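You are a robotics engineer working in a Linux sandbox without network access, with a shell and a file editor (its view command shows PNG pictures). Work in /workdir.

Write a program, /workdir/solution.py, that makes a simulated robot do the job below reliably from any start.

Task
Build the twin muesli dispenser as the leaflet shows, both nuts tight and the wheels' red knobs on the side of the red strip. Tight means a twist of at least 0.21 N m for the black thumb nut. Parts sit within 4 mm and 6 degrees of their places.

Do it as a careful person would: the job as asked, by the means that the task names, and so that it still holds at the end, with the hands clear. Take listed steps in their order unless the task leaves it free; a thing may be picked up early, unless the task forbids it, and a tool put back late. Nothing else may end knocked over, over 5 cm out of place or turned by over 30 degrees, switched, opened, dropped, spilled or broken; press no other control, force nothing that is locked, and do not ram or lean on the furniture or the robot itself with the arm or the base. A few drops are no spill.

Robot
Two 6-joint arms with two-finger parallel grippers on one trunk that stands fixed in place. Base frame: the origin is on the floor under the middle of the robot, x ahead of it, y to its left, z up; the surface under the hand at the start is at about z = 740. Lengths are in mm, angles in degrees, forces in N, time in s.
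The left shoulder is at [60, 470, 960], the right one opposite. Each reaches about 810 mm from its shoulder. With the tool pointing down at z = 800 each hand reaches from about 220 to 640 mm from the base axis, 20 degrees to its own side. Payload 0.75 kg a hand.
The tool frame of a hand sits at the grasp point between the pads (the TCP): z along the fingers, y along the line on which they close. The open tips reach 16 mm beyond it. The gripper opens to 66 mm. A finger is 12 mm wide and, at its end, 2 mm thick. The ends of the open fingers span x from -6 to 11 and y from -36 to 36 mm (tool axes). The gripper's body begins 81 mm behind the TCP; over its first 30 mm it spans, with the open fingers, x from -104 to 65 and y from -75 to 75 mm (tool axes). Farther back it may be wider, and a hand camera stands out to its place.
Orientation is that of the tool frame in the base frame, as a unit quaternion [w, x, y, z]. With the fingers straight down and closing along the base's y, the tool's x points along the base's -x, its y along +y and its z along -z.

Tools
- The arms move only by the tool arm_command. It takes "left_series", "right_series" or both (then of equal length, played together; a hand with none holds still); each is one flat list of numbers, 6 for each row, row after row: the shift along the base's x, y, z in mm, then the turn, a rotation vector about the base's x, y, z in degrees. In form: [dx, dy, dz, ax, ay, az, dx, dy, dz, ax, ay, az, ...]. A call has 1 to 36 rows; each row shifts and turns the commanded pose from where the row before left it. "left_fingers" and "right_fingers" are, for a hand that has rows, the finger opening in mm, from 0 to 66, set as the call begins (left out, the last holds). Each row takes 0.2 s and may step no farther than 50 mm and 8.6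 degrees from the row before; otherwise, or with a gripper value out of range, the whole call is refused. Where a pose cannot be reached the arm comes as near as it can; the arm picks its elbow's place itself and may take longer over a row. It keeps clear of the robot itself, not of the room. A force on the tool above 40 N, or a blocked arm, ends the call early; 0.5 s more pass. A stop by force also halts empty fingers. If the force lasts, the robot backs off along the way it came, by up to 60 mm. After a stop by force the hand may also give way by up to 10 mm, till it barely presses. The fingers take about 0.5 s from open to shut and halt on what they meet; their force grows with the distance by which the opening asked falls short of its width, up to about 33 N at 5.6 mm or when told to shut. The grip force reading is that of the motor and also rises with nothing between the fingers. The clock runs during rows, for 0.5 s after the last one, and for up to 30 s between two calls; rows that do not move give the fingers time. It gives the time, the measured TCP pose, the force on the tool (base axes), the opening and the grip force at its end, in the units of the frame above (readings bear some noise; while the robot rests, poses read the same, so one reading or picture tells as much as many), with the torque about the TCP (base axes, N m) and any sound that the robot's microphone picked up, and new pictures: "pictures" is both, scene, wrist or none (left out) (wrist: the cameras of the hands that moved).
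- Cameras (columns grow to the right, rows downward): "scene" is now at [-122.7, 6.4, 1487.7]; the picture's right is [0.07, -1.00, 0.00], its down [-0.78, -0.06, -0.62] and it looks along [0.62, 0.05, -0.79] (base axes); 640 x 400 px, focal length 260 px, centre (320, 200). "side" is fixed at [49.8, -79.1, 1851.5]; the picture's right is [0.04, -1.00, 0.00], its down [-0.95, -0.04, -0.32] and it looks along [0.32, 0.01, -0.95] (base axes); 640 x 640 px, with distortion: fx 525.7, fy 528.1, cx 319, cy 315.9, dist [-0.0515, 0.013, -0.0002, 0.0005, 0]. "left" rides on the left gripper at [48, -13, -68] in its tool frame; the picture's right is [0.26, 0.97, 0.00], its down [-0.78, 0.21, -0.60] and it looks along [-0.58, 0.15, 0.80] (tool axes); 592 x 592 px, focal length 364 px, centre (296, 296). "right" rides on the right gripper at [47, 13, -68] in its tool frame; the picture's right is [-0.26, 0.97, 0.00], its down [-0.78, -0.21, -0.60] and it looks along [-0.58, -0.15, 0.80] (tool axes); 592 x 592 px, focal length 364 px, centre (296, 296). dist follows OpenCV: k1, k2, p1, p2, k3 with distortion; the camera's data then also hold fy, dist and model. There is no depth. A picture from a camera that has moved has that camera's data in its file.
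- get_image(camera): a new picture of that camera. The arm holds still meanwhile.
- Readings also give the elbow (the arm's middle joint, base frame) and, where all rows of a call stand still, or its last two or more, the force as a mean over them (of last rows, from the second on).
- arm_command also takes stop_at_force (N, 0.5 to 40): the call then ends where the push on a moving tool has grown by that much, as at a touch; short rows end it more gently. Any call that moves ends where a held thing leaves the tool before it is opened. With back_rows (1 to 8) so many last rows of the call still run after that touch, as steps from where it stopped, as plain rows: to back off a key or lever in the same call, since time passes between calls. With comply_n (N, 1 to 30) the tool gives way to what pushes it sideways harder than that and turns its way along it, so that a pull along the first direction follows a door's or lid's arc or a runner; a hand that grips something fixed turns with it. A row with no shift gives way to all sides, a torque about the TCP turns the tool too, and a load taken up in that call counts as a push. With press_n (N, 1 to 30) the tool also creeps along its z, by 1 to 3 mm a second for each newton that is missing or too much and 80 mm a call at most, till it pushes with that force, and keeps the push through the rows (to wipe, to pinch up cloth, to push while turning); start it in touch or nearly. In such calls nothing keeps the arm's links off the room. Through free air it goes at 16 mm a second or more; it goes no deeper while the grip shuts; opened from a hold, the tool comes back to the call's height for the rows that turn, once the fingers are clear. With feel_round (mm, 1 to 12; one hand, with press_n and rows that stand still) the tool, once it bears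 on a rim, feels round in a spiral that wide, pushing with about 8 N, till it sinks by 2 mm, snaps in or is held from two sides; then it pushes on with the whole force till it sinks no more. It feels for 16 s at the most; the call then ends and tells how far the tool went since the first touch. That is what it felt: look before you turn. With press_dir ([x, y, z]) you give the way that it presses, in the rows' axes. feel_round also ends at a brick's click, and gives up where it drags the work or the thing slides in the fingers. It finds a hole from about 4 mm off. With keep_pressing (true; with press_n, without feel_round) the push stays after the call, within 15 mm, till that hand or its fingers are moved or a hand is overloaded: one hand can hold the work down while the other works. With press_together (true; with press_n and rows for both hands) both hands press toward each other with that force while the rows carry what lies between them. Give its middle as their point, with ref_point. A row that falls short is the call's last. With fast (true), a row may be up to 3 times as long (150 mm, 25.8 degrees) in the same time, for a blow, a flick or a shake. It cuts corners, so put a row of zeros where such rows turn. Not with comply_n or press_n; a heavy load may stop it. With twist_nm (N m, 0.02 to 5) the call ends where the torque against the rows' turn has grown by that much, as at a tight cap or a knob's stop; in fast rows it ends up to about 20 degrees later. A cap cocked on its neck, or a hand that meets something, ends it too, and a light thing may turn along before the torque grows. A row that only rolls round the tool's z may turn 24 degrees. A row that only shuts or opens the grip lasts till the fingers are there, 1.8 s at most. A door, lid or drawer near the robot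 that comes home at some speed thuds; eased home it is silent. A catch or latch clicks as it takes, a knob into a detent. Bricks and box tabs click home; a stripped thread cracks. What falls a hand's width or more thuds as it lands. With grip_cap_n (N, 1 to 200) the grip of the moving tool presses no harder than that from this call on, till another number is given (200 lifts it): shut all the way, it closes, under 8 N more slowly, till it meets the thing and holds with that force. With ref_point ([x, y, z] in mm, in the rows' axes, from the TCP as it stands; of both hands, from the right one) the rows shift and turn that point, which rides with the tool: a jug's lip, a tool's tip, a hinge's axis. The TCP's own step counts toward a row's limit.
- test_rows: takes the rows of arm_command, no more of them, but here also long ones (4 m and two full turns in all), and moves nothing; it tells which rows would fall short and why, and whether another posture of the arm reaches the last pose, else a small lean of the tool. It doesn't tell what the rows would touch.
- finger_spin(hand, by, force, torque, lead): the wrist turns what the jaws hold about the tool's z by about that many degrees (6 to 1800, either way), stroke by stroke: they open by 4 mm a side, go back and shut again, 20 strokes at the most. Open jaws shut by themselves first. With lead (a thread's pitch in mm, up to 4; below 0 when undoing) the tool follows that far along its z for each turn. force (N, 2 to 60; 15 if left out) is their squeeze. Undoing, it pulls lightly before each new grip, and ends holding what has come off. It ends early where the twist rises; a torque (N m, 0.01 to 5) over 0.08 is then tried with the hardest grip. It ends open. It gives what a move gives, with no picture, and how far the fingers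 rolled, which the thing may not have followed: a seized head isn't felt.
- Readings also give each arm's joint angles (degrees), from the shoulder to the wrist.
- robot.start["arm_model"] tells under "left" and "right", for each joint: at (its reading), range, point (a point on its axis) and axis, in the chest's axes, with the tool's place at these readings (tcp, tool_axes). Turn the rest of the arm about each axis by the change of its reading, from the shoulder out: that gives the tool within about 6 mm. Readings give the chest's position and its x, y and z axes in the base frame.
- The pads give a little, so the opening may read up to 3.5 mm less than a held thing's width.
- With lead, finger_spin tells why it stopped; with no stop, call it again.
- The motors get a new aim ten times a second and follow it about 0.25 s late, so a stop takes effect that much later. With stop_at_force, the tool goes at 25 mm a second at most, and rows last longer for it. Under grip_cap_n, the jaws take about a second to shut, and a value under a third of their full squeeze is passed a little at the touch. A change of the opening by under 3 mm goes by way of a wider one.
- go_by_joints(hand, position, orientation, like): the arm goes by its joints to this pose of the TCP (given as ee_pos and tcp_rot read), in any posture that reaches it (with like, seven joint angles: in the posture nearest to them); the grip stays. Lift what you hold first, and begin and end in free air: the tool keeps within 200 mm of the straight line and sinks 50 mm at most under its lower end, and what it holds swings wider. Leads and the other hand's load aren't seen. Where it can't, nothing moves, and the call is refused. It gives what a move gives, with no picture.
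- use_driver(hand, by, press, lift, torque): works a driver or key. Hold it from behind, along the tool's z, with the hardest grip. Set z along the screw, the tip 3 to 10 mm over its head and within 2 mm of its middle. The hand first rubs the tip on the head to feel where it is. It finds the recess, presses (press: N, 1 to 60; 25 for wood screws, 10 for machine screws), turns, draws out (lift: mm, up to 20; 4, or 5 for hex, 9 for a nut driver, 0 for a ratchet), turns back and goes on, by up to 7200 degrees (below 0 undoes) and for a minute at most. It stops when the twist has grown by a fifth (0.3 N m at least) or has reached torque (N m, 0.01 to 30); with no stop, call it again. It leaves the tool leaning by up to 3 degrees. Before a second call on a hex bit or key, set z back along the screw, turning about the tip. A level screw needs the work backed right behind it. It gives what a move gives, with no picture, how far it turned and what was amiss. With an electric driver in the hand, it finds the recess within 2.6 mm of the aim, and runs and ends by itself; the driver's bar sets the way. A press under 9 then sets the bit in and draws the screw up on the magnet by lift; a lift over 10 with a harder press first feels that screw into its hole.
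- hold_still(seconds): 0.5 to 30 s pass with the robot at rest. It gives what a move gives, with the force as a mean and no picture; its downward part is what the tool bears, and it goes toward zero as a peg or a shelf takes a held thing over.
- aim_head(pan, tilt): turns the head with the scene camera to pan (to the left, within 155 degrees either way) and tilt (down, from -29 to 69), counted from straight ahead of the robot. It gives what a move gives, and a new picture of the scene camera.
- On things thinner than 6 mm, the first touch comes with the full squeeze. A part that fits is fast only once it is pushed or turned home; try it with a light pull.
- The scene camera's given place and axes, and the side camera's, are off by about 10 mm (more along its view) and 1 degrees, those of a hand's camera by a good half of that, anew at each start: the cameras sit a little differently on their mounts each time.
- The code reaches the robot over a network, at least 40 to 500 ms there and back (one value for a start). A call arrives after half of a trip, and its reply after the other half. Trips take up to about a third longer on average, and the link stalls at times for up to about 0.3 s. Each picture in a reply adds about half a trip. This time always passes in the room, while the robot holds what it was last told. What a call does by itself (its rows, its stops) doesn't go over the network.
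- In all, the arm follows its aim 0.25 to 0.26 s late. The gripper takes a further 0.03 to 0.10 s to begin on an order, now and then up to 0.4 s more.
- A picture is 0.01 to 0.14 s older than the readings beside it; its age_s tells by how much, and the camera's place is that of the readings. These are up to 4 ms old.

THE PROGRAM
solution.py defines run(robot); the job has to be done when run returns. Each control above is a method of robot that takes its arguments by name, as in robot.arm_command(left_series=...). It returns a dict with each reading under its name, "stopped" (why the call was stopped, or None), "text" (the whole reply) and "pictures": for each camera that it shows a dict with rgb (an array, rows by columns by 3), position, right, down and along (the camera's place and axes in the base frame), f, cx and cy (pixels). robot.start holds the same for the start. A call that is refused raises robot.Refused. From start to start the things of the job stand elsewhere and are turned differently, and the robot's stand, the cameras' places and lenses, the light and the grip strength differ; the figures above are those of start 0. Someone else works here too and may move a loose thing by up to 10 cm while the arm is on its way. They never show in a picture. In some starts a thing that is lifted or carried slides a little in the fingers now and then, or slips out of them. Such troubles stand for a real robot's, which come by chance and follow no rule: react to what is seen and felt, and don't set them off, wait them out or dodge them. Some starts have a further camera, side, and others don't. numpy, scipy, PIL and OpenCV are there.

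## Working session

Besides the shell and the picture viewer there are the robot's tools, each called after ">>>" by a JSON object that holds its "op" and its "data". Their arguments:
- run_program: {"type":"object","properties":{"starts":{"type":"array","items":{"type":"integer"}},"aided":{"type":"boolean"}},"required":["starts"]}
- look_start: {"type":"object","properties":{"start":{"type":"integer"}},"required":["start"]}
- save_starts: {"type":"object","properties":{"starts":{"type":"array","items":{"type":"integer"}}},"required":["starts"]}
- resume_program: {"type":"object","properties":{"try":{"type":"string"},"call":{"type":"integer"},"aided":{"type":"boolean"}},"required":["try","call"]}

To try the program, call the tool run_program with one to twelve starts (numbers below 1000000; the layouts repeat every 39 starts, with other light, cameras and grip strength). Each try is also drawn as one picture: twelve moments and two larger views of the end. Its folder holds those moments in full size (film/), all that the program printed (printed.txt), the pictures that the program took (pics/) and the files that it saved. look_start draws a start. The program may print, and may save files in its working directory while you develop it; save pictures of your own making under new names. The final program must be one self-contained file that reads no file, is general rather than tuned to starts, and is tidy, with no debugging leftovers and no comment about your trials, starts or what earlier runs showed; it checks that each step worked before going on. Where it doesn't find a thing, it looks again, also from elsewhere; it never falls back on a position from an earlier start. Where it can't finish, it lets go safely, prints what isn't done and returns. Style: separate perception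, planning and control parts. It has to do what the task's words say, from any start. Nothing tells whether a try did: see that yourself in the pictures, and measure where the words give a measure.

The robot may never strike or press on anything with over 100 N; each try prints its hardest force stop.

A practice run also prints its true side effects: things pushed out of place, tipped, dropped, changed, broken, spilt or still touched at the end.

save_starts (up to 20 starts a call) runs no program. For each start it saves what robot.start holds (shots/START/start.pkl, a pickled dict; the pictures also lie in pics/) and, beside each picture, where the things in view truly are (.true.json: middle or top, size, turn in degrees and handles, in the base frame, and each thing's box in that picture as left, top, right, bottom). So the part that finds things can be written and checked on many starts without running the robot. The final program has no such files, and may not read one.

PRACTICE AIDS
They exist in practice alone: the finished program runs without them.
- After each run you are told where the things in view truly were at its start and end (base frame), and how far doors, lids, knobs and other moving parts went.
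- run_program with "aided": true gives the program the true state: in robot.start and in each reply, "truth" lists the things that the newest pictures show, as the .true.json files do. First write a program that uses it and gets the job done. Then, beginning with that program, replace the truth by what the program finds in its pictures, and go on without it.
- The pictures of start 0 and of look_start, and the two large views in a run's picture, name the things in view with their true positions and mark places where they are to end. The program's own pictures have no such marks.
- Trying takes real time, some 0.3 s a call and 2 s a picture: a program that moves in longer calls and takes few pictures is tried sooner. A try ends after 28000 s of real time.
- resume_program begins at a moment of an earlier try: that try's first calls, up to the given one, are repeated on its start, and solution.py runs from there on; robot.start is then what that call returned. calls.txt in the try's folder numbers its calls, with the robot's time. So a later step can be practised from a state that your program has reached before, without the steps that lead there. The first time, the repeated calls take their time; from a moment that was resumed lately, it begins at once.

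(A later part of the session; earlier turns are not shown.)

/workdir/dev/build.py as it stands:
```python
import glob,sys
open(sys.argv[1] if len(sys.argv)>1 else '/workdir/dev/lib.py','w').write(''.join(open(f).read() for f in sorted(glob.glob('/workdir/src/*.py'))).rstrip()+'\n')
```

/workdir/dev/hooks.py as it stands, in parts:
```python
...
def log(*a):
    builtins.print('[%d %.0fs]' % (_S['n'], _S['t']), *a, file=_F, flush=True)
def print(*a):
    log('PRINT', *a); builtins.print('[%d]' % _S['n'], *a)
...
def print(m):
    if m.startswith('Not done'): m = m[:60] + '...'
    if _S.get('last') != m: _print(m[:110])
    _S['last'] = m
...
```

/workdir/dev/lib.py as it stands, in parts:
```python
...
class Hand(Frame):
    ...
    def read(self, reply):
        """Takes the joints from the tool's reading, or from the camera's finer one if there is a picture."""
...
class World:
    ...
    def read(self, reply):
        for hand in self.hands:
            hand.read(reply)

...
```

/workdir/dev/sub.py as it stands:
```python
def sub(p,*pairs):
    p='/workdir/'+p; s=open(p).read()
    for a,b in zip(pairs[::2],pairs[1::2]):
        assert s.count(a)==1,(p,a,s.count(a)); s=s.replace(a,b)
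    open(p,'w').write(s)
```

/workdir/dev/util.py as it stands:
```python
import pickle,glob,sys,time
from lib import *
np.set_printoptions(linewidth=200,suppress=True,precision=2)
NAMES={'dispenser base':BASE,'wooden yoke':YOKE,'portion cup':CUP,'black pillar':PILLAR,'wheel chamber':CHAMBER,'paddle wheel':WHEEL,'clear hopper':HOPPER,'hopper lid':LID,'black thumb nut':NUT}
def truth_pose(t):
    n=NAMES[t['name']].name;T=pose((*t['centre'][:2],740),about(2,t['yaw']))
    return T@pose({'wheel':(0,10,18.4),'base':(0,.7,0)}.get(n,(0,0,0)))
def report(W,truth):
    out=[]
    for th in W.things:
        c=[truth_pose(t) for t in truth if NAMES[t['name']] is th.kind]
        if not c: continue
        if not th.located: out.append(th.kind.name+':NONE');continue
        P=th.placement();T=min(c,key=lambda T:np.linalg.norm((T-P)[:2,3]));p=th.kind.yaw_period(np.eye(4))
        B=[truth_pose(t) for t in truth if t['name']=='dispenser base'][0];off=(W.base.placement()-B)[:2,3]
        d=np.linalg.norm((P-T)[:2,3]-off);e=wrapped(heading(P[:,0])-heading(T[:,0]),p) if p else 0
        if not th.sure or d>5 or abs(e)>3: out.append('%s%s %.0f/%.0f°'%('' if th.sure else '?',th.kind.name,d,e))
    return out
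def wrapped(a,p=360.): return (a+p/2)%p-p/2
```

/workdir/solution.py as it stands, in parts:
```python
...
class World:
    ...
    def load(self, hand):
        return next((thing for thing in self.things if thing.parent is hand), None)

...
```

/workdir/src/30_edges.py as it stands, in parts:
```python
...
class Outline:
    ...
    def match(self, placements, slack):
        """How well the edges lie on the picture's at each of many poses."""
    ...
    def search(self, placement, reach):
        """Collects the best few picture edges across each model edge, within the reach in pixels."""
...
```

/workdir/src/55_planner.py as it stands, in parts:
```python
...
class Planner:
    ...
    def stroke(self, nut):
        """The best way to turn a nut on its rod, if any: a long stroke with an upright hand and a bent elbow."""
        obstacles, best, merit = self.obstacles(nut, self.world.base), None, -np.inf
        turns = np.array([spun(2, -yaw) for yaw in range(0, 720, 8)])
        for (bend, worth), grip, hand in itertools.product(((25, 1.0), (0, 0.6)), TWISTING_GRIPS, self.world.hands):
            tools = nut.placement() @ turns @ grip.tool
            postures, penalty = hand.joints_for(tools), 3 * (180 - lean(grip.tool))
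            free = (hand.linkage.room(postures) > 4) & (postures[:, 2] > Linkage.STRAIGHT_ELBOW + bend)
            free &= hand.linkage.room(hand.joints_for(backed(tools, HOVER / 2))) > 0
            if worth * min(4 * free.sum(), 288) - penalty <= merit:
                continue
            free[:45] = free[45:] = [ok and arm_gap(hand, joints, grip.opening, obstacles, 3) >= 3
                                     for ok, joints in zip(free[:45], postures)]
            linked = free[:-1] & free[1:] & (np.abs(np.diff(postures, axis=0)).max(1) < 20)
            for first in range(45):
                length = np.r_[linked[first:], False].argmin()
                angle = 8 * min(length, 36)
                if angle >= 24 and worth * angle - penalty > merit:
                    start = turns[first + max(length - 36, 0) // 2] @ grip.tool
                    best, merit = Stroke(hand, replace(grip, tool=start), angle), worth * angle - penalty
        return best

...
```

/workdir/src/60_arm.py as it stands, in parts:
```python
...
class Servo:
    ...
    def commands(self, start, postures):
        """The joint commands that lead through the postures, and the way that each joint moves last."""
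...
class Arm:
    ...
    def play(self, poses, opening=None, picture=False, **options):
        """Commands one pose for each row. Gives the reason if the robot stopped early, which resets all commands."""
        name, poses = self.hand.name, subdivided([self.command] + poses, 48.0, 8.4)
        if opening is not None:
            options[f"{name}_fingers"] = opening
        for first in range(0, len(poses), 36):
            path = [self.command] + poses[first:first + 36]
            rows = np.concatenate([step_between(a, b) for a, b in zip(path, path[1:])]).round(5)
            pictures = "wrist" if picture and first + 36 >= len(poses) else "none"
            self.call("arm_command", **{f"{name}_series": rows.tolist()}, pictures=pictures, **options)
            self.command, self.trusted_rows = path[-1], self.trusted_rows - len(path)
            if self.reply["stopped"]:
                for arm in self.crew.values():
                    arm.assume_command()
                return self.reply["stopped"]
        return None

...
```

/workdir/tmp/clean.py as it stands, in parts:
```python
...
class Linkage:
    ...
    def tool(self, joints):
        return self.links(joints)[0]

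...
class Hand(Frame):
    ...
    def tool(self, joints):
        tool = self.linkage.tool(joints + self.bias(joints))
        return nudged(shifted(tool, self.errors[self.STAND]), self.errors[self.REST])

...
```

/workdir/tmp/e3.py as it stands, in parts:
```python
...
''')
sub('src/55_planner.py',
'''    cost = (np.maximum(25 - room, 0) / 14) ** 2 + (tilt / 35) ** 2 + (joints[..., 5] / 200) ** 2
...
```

```bash
cd /workdir/runs; python - <<'E'
import glob,re
print('-- strokes with elbow<40')
for d in sorted(glob.glob('01[89]_start*')+glob.glob('02*_start*')):
    L=open(d+'/log.txt').read().split('\n')
    for i,l in enumerate(L):
        m=re.search(r'TIGHTEN (\w+) tilt (\d+) angle (\d+) q \[(.*)\]',l)
        if m and float(m[4].split()[2])<40:
            tg=[re.search(r'togo\[([^\]]*)\]',x) for x in L[i+1:i+6]]
            print(d,l.split(']')[0],m[1][0],m[2],m[3],'q3',m[4].split()[2],[' '.join(t[1].split()[:3]) for t in tg if t][:4])
print('-- after torque stops')
for d in sorted(glob.glob('01[4-9]_start*')+glob.glob('02*_start*')):
    L=open(d+'/log.txt').read().split('\n')
    for i,l in enumerate(L):
        if 'TEXT' in l and 'torque grew' in l:
            out=[]
            for x in L[i+1:i+14]:
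                t=re.search(r'togo\[([^\]]*)\]',x);s=re.search(r'SCREW (\d+) -> roll (\S+) twist (\S+)',x);f=re.search(r'F\[(.*?)\] op (\S+)',x)
                if s: out.append('S%s/%s/%s'%s.groups())
                elif t: out.append('z%s(op%s)'%(t[1].split()[2],f[2][:2]))
                elif 'STATE' in x: break
            print(d,re.match(r'\[\d+',l)[0],re.search(r'row \d+',l)[0],' '.join(out))
E
grep -h "HAUL" 021_start{245,284,323}/log.txt | cut -c1-200
```

```text
-- strokes with elbow<40
018_start44 [213 863s r 8 144 q3 30.8 ['-3.7 4.1 -27.', '-0.9 0.9 -1.2', '-0.5 -2.9 -1.4', '1. 0.7 5.3']
018_start45 [189 761s r 0 288 q3 31.2 ['1.2 1. -28.5', '0.7 0.9 0.6', '1.3 -0. 0.3', '3.2 -1.1 -0.2']
018_start49 [104 399s r 16 136 q3 38.5 ['0. 6.5 -27.2', '0.6 1.7 -0.8', '-0.4 0.8 -1.8', '0. 0.7 0.1']
018_start49 [220 792s l 0 288 q3 31.3 ['-1.1 1.8 -35.6', '0.7 -0.6 3.5', '-2.4 2.8 -6.1', '2.2 -2.3 10.7']
018_start86 [129 499s l 8 144 q3 33.6 ['2.9 3.2 -27.6', '-1.2 -0.6 -3.7', '-0.6 -0.7 -1.4', '0.3 -0.6 2.7']
019_start50 [113 443s r 24 88 q3 39.9 ['1.9 12.8 -19.6', '0.1 1.4 1.5', '-0.1 0.6 0.', '0.4 1.6 -0.3']
019_start64 [194 724s r 16 104 q3 37.3 ['-0.7 6.3 -24.1', '1.5 1.1 2.1', '-0.7 0.1 -0.3', '0.8 -1.8 -0.2']
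020_start103 [246 868s r 16 104 q3 37.3 ['-1.4 8.9 -27.', '-0.3 -0.1 0.6', '-0.1 -0.2 0.1', '2.3 -2.4 0.']
020_start128 [131 556s r 0 288 q3 34.7 ['0.6 0.3 -31.7', '1. 0.5 -0.3', '1.2 0.4 -0.3', '3.1 -0.7 -0.3']
020_start167 [123 549s r 8 144 q3 33. ['-3.5 1.6 -34.5', '-1.2 1.9 -2.5', '0.1 0.9 1.7', '-0.8 -0.2 -2.2']
020_start167 [222 950s l 0 288 q3 39. ['0.5 1.7 -32.9', '1.5 0.7 2.9', '0.3 -0.5 -1.', '0.1 -0.4 -1.4']
020_start206 [114 546s r 8 152 q3 31.6 ['-2. 4. -27.7', '2.3 0.2 5.2', '0.5 -0.1 -0.3', '-0.4 0.4 0.5']
020_start206 [207 985s l 0 288 q3 38.1 ['0.1 0.4 -29.5', '-0.4 -0.3 -0.9', '-0.2 1. -0.9', '-2.2 -5.4 -1.7']
020_start50 [278 1084s r 0 288 q3 33.8 ['0.1 0.4 -29.8', '0.4 1. -0.', '0.4 0.5 -1.1', '3.4 -1.2 -1.3']
020_start50 [373 1409s l 0 288 q3 38.2 ['-0.7 -0.4 -29.4', '-1. 0.6 -0.7', '-1.2 -0.1 -1.3', '-0.2 0.1 -1.1']
020_start53 [214 901s l 0 288 q3 27.6 ['-1.4 1.2 -32.5', '0.5 0. -0.9', '-0.1 0. -1.1', '-2.3 -3.2 -1.']
020_start89 [209 901s r 8 160 q3 32.8 ['0.7 5.2 -22.1', '0.5 1.1 5.4', '0. 0.8 -1.1', '-0.3 -0.1 -3.5']
021_start103 [211 695s r 16 104 q3 37.4 ['-1.8 7.1 -28.4', '0.2 1.1 1.1', '-0.4 -0.9 -2.9', '1. 0.5 1.3']
021_start245 [120 505s r 0 288 q3 22.3 ['-2.3 -1.2 -24.4', '-3.6 -3.3 -5.7', '-4.5 -3.6 -7.5', '-4.4 -3.7 -14.9']
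021_start245 [132 554s r 8 144 q3 34.4 ['-2.1 4.4 -34.3', '-0.2 -0.2 0.8', '0.2 -0.4 0.7', '2.7 -3.1 0.8']
021_start245 [235 1010s r 0 288 q3 26.6 ['-3.7 -3.1 -37.8', '-2.5 -2.5 -3.2', '-1.4 -2.4 -1.3', '-0.2 -1.6 -1.7']
021_start245 [265 1108s l 0 288 q3 38.1 ['-0. -0.3 -24.8', '3.3 -2.1 7.8', '2.4 0.1 -0.8', '0.9 0.1 4.3']
021_start284 [115 446s r 0 288 q3 27.2 ['-0.3 -1.2 -32.1', '-1. -0.9 -1.9', '1.1 0.7 6.1', '-0.7 -1.1 -3.6']
021_start284 [199 736s l 0 288 q3 37.8 ['0.2 -0.8 -26.6', '-0.4 -0.2 -0.8', '-0.5 0.4 -2.3', '-2.4 -5.1 -4.5']
021_start323 [131 476s r 8 144 q3 34.8 ['-2.2 4.4 -26.7', '0.2 1.7 1.2', '-0.1 0.3 4.2', '-0.3 -1. -6.2']
021_start323 [246 856s l 0 288 q3 36.8 ['0.3 -1.1 -27.1', '-0.2 -0.7 -0.5', '0.3 -0.5 -1.1', '-1.3 -4.4 -1.6']
021_start83 [209 704s r 8 136 q3 33.9 ['-2.6 4.8 -26.3', '-1.3 -2.2 -3.2', '-1.2 -0.2 3.7', '0.4 0.5 -4.']
021_start84 [190 626s r 0 288 q3 31.1 ['-0.1 0.5 -25.7', '-0.5 -1.1 -4.8', '1.3 1.4 2.1', '-1.1 -0.7 -4.6']
-- after torque stops
016_start11 [255 row 3 S24/7.8/-0.28 z-2.2(op26) S10/6.2/0.50 S4/1.1/0.16 S4/0.9/0.23 S4/1.0/0.16 S4/0.8/0.26 S4/0.5/0.21 z-17.4(op45) z-7.4(op45) z-9.4(op45) z-8.1(op45) z-8.3(op28)
019_start50 [245 row 7 S88/49.2/-0.16 z-0.8(op27) S10/10.9/0.38 S4/1.4/0.40 S4/1.0/0.44
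020_start167 [200 row 6 S56/32.9/-0.24 z-0.3(op26) S10/6.4/0.42 S4/0.8/0.36 S4/0.3/0.34
020_start206 [185 row 8 S54/51.6/-0.20 z-1.7(op26) S10/5.4/0.46 S4/0.4/0.25 S4/0.4/0.23 S4/0.2/0.31
021_start245 [211 row 21 S144/143.9/-0.23 z0.2(op27) z-14.7(op45) z-15.(op45)
021_start245 [241 row 5 S85/21.3/-0.27 z-2.3(op28) S10/4.5/0.69 S4/0.5/0.33
[14 100s] HAUL [559.5  51.5] 92.4 remote 719 ('right', array([-69.9,  -2.9,  -0. ]), array([523.6,  45.7]), 77.8, 676) [([563.0, 50.0, 801.0], 92.0)]
[27 163s] HAUL [529.3  42.7] 79.8 remote 681 None [([533.0, 41.0, 801.0], 79.0)]
[17 102s] HAUL [558.7  51. ] 92.5 remote 719 ('right', array([-69.9,  -3. ,  -0.1]), array([522.8,  45.2]), 77.9, 675) [([563.0, 50.0, 801.0], 92.0)]
[30 157s] HAUL [528.7  42.7] 79.9 remote 680 None [([533.0, 41.0, 801.0], 79.0)]
[12 69s] HAUL [558.2  51.3] 92.5 remote 719 ('right', array([-69.9,  -3. ,  -0.1]), array([522.3,  45.4]), 77.9, 675) [([563.0, 50.0, 801.0], 92.0)]
[25 130s] HAUL [528.7  42.7] 80.1 remote 680 None [([534.0, 41.0, 801.0], 80.0)]
```

```bash
cd /workdir; grep -n "def screw" -A12 runs/016_start11/solution.py | head -30; grep -n "def assume_command" -A5 runs/016_start11/solution.py; cd runs; python - <<'E'
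import pickle,numpy as np,glob,re
np.set_printoptions(precision=2,suppress=True,linewidth=200)
for d in sorted(glob.glob('021_start*')):
    S=pickle.load(open(d+'/servo.pkl','rb'))
    for m in re.finditer(r'\[(\d+) \d+s\] TEXT arm_command stopped in row \d+ \((\w+) hand\): (\w+ \w+)',open(d+'/log.txt').read()):
        n=int(m[1]);other=-1 if m[2]=='right' else 1
        nx=[x for x in S if x[0]>n and x[1]==other][:2]
        print(d,n,m[3],*['%d %s'%(x[0],x[2]) for x in nx])
S=pickle.load(open('021_start245/servo.pkl','rb'))
for n,s,e,w,l in S:
    if 120<=n<=124 or 205<=n<=214 or 235<=n<=247: print(n,s,e,w)
E
grep -l "torque grew" */log.txt */printed.txt 2>/dev/null
```

```text
2074:    def screw(self, axis, angle, **options):
2075-        """Turns clockwise down a thread from where the hand is. Tells whether the twist stopped it."""
2076-        tool = inverse(axis) @ self.hand.placement()
2077-        postures = [self.hand.joints_for(axis @ pose(-THREAD_PITCH * part / 360 * UP, about(2, -part)) @ tool)
2078-                    for part in np.linspace(0, angle, math.ceil(angle / 7) + 1)[1:]]
2079-        commands = self.servo.commands(self.hand.joints, postures)[0]
2080-        stopped = self.play([self.linkage.tool(joints) for joints in commands], **options)
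2081-        if stopped:
2082-            self.command = self.linkage.tool(self.hand.joints)
2083-        self.trusted_rows = 0
2084-        return bool(stopped)
2085-
2086-    def twist(self):
--
2687:def screw(self, axis, angle, **kw):
2688-    q = self.hand.joints
2689-    if _S.get('yaws') and self.twist() > 0.1: kw['picture'] = True
2690-    r = _screw(self, axis, angle, **kw)
2691-    yaw = [t['yaw'] for t in _S['truth'] if 'nut' in t['name'] and np.linalg.norm(np.array(t['centre']) - axis[:3, 3]) < 50] if kw.get('picture') else ''
2692-    log('  SCREW %.0f -> roll %.1f twist %.2f' % (angle, self.hand.joints[5] - q[5], self.twist()), 'op', self.hand.opening, yaw)
2693-    return r
2694-Arm.screw = screw
2695-_print = print
2696-def print(m):
2697-    if m.startswith('Not done'): m = m[:60] + '...'
2698-    if _S.get('last') != m: _print(m[:110])
2699-    _S['last'] = m
1994:    def assume_command(self):
1995-        """After a motion of the robot's own, the command is only known to lie near the readings."""
1996-        self.command = self.linkage.tool(self.hand.joints - self.servo.lag(self.hand.joints))
1997-        self.trusted_rows = 0
1998-
1999-    def synchronise(self):
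021_start245 211 the torque 220 [-0.23 -0.17  0.14  0.01 -0.03 -0.26] 221 [-0.3   0.23 -0.15 -0.08  0.27 -0.19]
021_start245 241 the torque 249 [-0.03 -0.08 -0.21  0.04  0.12  0.09] 250 [-0.03  0.66 -0.68 -0.08  0.37 -0.04]
021_start245 377 the held 385 [-0.12 -0.03 -0.09 -0.15  0.05 -0.02] 386 [ 0.3  -0.13  0.25 -0.14  0.09  0.18]
021_start82 333 the held 339 [-0.14 -0.25  0.69 -0.07 -0.45 -0.18] 340 [-0.36 -0.22  0.16  0.34  0.02 -0.34]
021_start83 333 the held 341 [ 0.37 -0.09 -0.23 -0.16  0.28  0.32] 342 [-0.32  0.02 -0.17  0.11  0.16 -0.2 ]
120 1 [-0.06  3.54 -5.13 -0.04  2.77  0.1 ] [ 1.  1. -1. -1.  1. -1.]
121 1 [-0.06  1.61 -2.49 -0.    0.85  0.05] [ 1. -1.  1.  1. -1.  0.]
122 1 [ 0.02  1.22 -3.5  -0.    1.52  0.1 ] [ 1. -1.  1.  0. -1. -1.]
123 1 [ 0.03  0.85 -3.08 -0.1   1.02  0.15] [ 0. -1.  1.  0. -1. -1.]
124 1 [ 0.02 -0.33 -2.15 -0.07  0.68 -0.13] [ 0. -1.  1.  1. -1. -1.]
205 1 [-0.11  0.06  0.17  0.24 -0.02  0.04] [-1.  1. -1.  1.  1. -1.]
209 1 [-0.03  0.47 -0.8  -0.01  0.55 -0.1 ] [ 1.  1. -1. -1.  1. -1.]
213 1 [-0.28  0.95 -4.51  0.67  4.75 -1.17] [ 1.  1. -1.  1.  1. -1.]
214 1 [-0.27  0.06 -2.99  0.37  3.79 -0.95] [ 1. -1.  1. -1. -1.  1.]
235 1 [ 0.07  1.74 -3.28 -0.07  1.41  0.09] [ 1.  1. -1.  1.  1. -1.]
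236 1 [ 0.04  0.32 -2.57 -0.12  0.86 -0.02] [ 0. -1.  1.  1. -1.  0.]
237 1 [ 0.09  0.33 -1.45 -0.1   0.31  0.06] [-1.  1.  1.  1. -1.  0.]
238 1 [ 0.09  0.22 -0.58 -0.06 -0.2   0.05] [-1. -1.  1.  1.  0. -1.]
239 1 [ 0.12 -0.08 -0.11 -0.04 -0.17  0.07] [-1. -1.  1.  1.  1. -1.]
247 1 [ 0.09 -0.13 -0.03 -0.02  0.39  0.09] [-1. -1.  1. -1.  1.  1.]
013_start1/log.txt
013_start18/log.txt
013_start2/log.txt
013_start22/log.txt
013_start3/log.txt
013_start6/log.txt
016_start11/log.txt
019_start50/log.txt
020_start167/log.txt
020_start206/log.txt
021_start245/log.txt
```

```bash
cd /workdir; grep -n "def screw" -A12 runs/013_start1/solution.py | head -14; grep -n "def play" -A18 runs/013_start1/solution.py | tail -7; grep -n "def assume_command" -A4 runs/013_start1/solution.py; cd runs; python - <<'E'
import glob,re
for d in sorted(glob.glob('013_start*')):
    L=open(d+'/log.txt').read().split('\n');k=0
    for i,l in enumerate(L):
        if 'TEXT' in l and 'torque grew' in l and k<3:
            out=[];k+=1
            for x in L[i+1:i+22]:
                t=re.search(r'togo\[([^\]]*)\]',x);s=re.search(r'SCREW (\d+) -> roll (\S+) twist (\S+)',x);f=re.search(r'F\[(.*?)\] op (\S+)',x)
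                if s: out.append('S%s/%s/%s'%s.groups())
                elif t: out.append('z%s(op%s)'%(t[1].split()[2],f[2][:2]))
                elif 'torque grew' in x: out.append('STOP')
                elif 'STATE' in x: break
            print(d,re.match(r'\[\d+',l)[0],re.search(r'row \d+',l)[0],' '.join(out))
E
```

```text
1996:    def screw(self, axis, angle, pace, twist):
1997-        """Turns clockwise down a thread, so many degrees a row, till the twist has grown by so much."""
1998-        tool = inverse(axis) @ self.hand.placement()
1999-        postures = [self.hand.joints_for(axis @ pose(-THREAD_PITCH * part / 360 * UP, about(2, -part)) @ tool)
2000-                    for part in np.linspace(0, angle, math.ceil(angle / pace) + 1)[1:]]
2001-        commands = self.servo.commands(self.hand.joints, postures)[0]
2002-        return self.play([self.linkage.tool(joints) for joints in commands], picture=True, twist_nm=twist)
2003-
2004-    def twist(self, readings=1):
2005-        """The torque against a clockwise turn, as the wrist's last motor feels it."""
2006-        torques = [self.reply[f"{self.hand.name}_ft_torque"]]
2007-        for _ in range(readings - 1):
2008-            self.play([self.command])
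--
1940-                self.assume_command()
1941-                return self.reply["stopped"]
1942-        return None
1943-
1944-    def paced(self, waypoints, pace):
1945-        """Postures along the waypoints, so many mm a row at most, easing in and out."""
1946-        path = [self.hand.joints]
1913:    def assume_command(self):
1914-        """After a motion of the robot's own, the command is only known to lie near the readings."""
1915-        self.command = self.linkage.tool(self.hand.joints - self.servo.lag(self.hand.joints))
1916-        self.exact = False
1917-
013_start1 [172 row 19 z-0.8(op27) STOP z-0.8(op27) STOP z-0.8(op27) STOP z-0.8(op27) STOP z-0.8(op27) STOP z-0.8(op27) STOP z-0.8(op27) STOP
013_start1 [173 row 4 z-0.8(op27) STOP z-0.8(op27) STOP z-0.8(op27) STOP z-0.8(op27) STOP z-0.8(op27) STOP z-0.8(op27) STOP z-0.9(op27) STOP
013_start1 [174 row 4 z-0.8(op27) STOP z-0.8(op27) STOP z-0.8(op27) STOP z-0.8(op27) STOP z-0.8(op27) STOP z-0.9(op27) STOP z-0.8(op27) STOP
013_start18 [230 row 27 z-1.(op26) STOP z-1.(op26) STOP z-1.(op26) STOP z-1.1(op26) STOP z-1.3(op26) STOP z-1.1(op26) STOP z-1.2(op26) STOP
013_start18 [231 row 4 z-1.(op26) STOP z-1.(op26) STOP z-1.1(op26) STOP z-1.3(op26) STOP z-1.1(op26) STOP z-1.2(op26) STOP z-1.2(op26) STOP
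013_start18 [232 row 4 z-1.(op26) STOP z-1.1(op26) STOP z-1.3(op26) STOP z-1.1(op26) STOP z-1.2(op26) STOP z-1.2(op26) STOP z-1.2(op26) STOP
013_start2 [164 row 29 z-1.4(op26) STOP z-1.(op26) STOP z-1.1(op26) STOP z-0.8(op26) STOP z-0.8(op26) STOP z-0.8(op26) STOP z-0.9(op26) STOP
013_start2 [165 row 4 z-1.(op26) STOP z-1.1(op26) STOP z-0.8(op26) STOP z-0.8(op26) STOP z-0.8(op26) STOP z-0.9(op26) STOP z-0.8(op26) STOP
013_start2 [166 row 4 z-1.1(op26) STOP z-0.8(op26) STOP z-0.8(op26) STOP z-0.8(op26) STOP z-0.9(op26) STOP z-0.8(op26) STOP z-0.7(op26) STOP
013_start22 [149 row 13 z-1.8(op25) STOP z-2.(op25) STOP z-2.(op25) STOP z-1.8(op25) STOP z-1.6(op25) STOP z-1.6(op25) STOP z-1.5(op25) STOP
013_start22 [150 row 4 z-2.(op25) STOP z-2.(op25) STOP z-1.8(op25) STOP z-1.6(op25) STOP z-1.6(op25) STOP z-1.5(op25) STOP z-1.5(op25) STOP
013_start22 [151 row 4 z-2.(op25) STOP z-1.8(op25) STOP z-1.6(op25) STOP z-1.6(op25) STOP z-1.5(op25) STOP z-1.5(op25) STOP z-1.5(op25) STOP
013_start3 [157 row 17 z-0.2(op29) STOP z-0.3(op27) STOP z-0.3(op27) STOP z-0.4(op27) STOP z-0.4(op27) STOP z-0.3(op27) STOP z-0.3(op27) STOP
013_start3 [158 row 14 z-0.3(op27) STOP z-0.3(op27) STOP z-0.4(op27) STOP z-0.4(op27) STOP z-0.3(op27) STOP z-0.3(op27) STOP z-0.3(op27) STOP
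013_start3 [159 row 4 z-0.3(op27) STOP z-0.4(op27) STOP z-0.4(op27) STOP z-0.3(op27) STOP z-0.3(op27) STOP z-0.3(op27) STOP z-0.3(op27) STOP
013_start6 [186 row 24 z-0.9(op27) STOP z-0.9(op27) STOP z-0.9(op27) STOP z-0.7(op27) z-0.6(op25) z2.1(op46) z1.4(op46) z-2.2(op46) z2.2(op46) z2.(op28) STOP z1.8(op28)
013_start6 [187 row 8 z-0.9(op27) STOP z-0.9(op27) STOP z-0.7(op27) z-0.6(op25) z2.1(op46) z1.4(op46) z-2.2(op46) z2.2(op46) z2.(op28) STOP z1.8(op28) STOP z2.8(op26)
013_start6 [188 row 4 z-0.9(op27) STOP z-0.7(op27) z-0.6(op25) z2.1(op46) z1.4(op46) z-2.2(op46) z2.2(op46) z2.(op28) STOP z1.8(op28) STOP z2.8(op26) STOP z2.8(op26)
```

```bash
cd /workdir; rm -rf src_021; cp -r src src_021; cd dev; python - <<'E'
from sub import sub
sub('src/60_arm.py',
'''        if stopped:
            self.command = self.linkage.tool(self.hand.joints)
        self.trusted_rows = 0
''','''        self.trusted_rows = 0
''',
'''Gives the reason if the robot stopped early, which resets all commands."""''',
'''Gives the reason for an early stop, which moves both arms' commands."""''')
sub('src/55_planner.py','((25, 1.0), (0, 0.6))','((25, 1.0), (0, 0.35))')
E
cd /workdir; python dev/build.py; python dev/build.py solution.py; cat src/00_head.py; cat tmp/clean.py | head -30; python tmp/clean.py 2>&1 | tail; awk 'length>120{print FILENAME": "FNR}' solution.py; grep -n -i "truth\|open(\|pickle\|debug\|trial\|earlier run\|TODO\|start [0-9]" solution.py; grep -n "print(" solution.py; wc -l solution.py
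```

```text
"""Builds the twin muesli dispenser with a two-armed robot.

Perception finds the parts with the head's camera and measures them with the hands' cameras; the
same measurements calibrate the arms. Planning picks a hand, a grip and a free path for each part.
Control drives the soft joints onto their aims, and the job checks each step before the next.
"""

import collections
import functools
import itertools
import math
from dataclasses import dataclass, replace

import cv2
import numpy as np
from scipy.linalg import block_diag
from scipy.spatial import ConvexHull
from scipy.spatial.transform import Rotation

TABLE = 740.0
UP = np.array([0.0, 0.0, 1.0])


"""Builds the twin muesli dispenser with a two-armed robot.

Perception finds the parts with the head's camera and measures them with the hands' cameras; the
same measurements calibrate the arms. Planning picks a hand, a grip and a free path for each part.
Control drives the soft joints onto their aims, and the job checks each step before the next.
"""

import collections
import functools
import itertools
import math
from dataclasses import dataclass, replace

import cv2
import numpy as np
from scipy.linalg import block_diag
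from scipy.spatial import ConvexHull
from scipy.spatial.transform import Rotation

TABLE = 740.0
UP = np.array([0.0, 0.0, 1.0])


# ---------------------------------------------------------------------------
# Geometry: a pose is a 4 x 4 matrix, lengths are in mm and angles in degrees
# ---------------------------------------------------------------------------

def turn(vector):
    """The rotation matrix of a rotation vector."""
    return Rotation.from_rotvec(np.array(vector, float), degrees=True).as_matrix()
2484:                print(f"Setback: {trouble}.")
2515:                print(f"Setback: {trouble}.")
2517:        print("Not done: " + ", ".join(map(str, undone)) + "." if undone else "The dispenser is built.")
2752 solution.py
```

```bash
cd /workdir/dev; export OMP_NUM_THREADS=1; (timeout 500 python t_mock.py 11 14 6 10 > /tmp/m1.txt 2>&1 &) ; timeout 500 python t_mock.py 5 8 25 18 > /tmp/m2.txt 2>&1; sleep 25; cat /tmp/m1.txt /tmp/m2.txt
```

```text
11 calls 530 sim 1099 cpu 13 s8/168 s0/288 
     The dispenser is built.
14 calls 551 sim 1130 cpu 29 Rnut Rwhe s0/288 s8/160 
     The dispenser is built.
 6 calls 515 sim 1071 cpu 12 s0/288 s8/168 
     The dispenser is built.
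10 calls 563 sim 1131 cpu 15 s8/120 s8/168 
     The dispenser is built.
 5 calls 536 sim 1105 cpu 15 Rcha s0/288 s8/152 
     The dispenser is built.
 8 calls 514 sim 1053 cpu 14 s8/160 s0/288 
     The dispenser is built.
25 calls 566 sim 1119 cpu 18 Rwhe s0/288 s16/112 
     The dispenser is built.
18 calls 729 sim 1384 cpu 27 Rpil Rcup Rnut Rcha Rhop s0/288 s24/64 
     The dispenser is built.
```

```bash
cd /workdir; grep -h TIGHTEN runs/020_start96/log.txt runs/019_start57/log.txt runs/01*_start18/log.txt | cut -c1-120; python - <<'E'
import ast,collections,re
src=open('/workdir/solution.py').read();t=ast.parse(src)
words=collections.Counter(re.findall(r'\w+',src))
names=set()
for n in ast.walk(t):
    if isinstance(n,(ast.FunctionDef,ast.ClassDef)): names.add(n.name)
    if isinstance(n,ast.Name) and isinstance(n.ctx,ast.Store): names.add(n.id)
    if isinstance(n,ast.Attribute) and isinstance(n.ctx,ast.Store): names.add(n.attr)
    if isinstance(n,ast.arg): names.add(n.arg)
print('used once:',[n for n in names if words[n]==1])
L=src.split('\n')
for i,l in enumerate(L):
    if l.rstrip()!=l: print('trailing',i)
    if i>2 and l and not any(L[i-3:i]): print('3 blanks',i)
    if re.match(r'(def|class) ',l) and not L[i-1].startswith('@') and (L[i-1] or (L[i-2] and not L[i-2].startswith('#'))): print('spacing',i,l)
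E
```

```text
[154 682s] TIGHTEN left tilt 0 angle 288 q [ -25.3   29.2   79.2    3.    71.  -146.2]
[247 995s] TIGHTEN left tilt 32 angle 96 q [-56.3  52.6  42.6  31.4  66.8 -64. ]
[143 609s] TIGHTEN left tilt 0 angle 288 q [ -25.1   28.7   80.     3.1   70.  -145.7]
[244 946s] TIGHTEN left tilt 32 angle 96 q [-56.2  52.7  43.3  31.3  66.3 -64.3]
[167 672s] TIGHTEN left tilt 0 angle 288 q [ -25.1   29.3   79.1    2.8   70.8 -145.7]
used once: ['__str__', '__len__']
```

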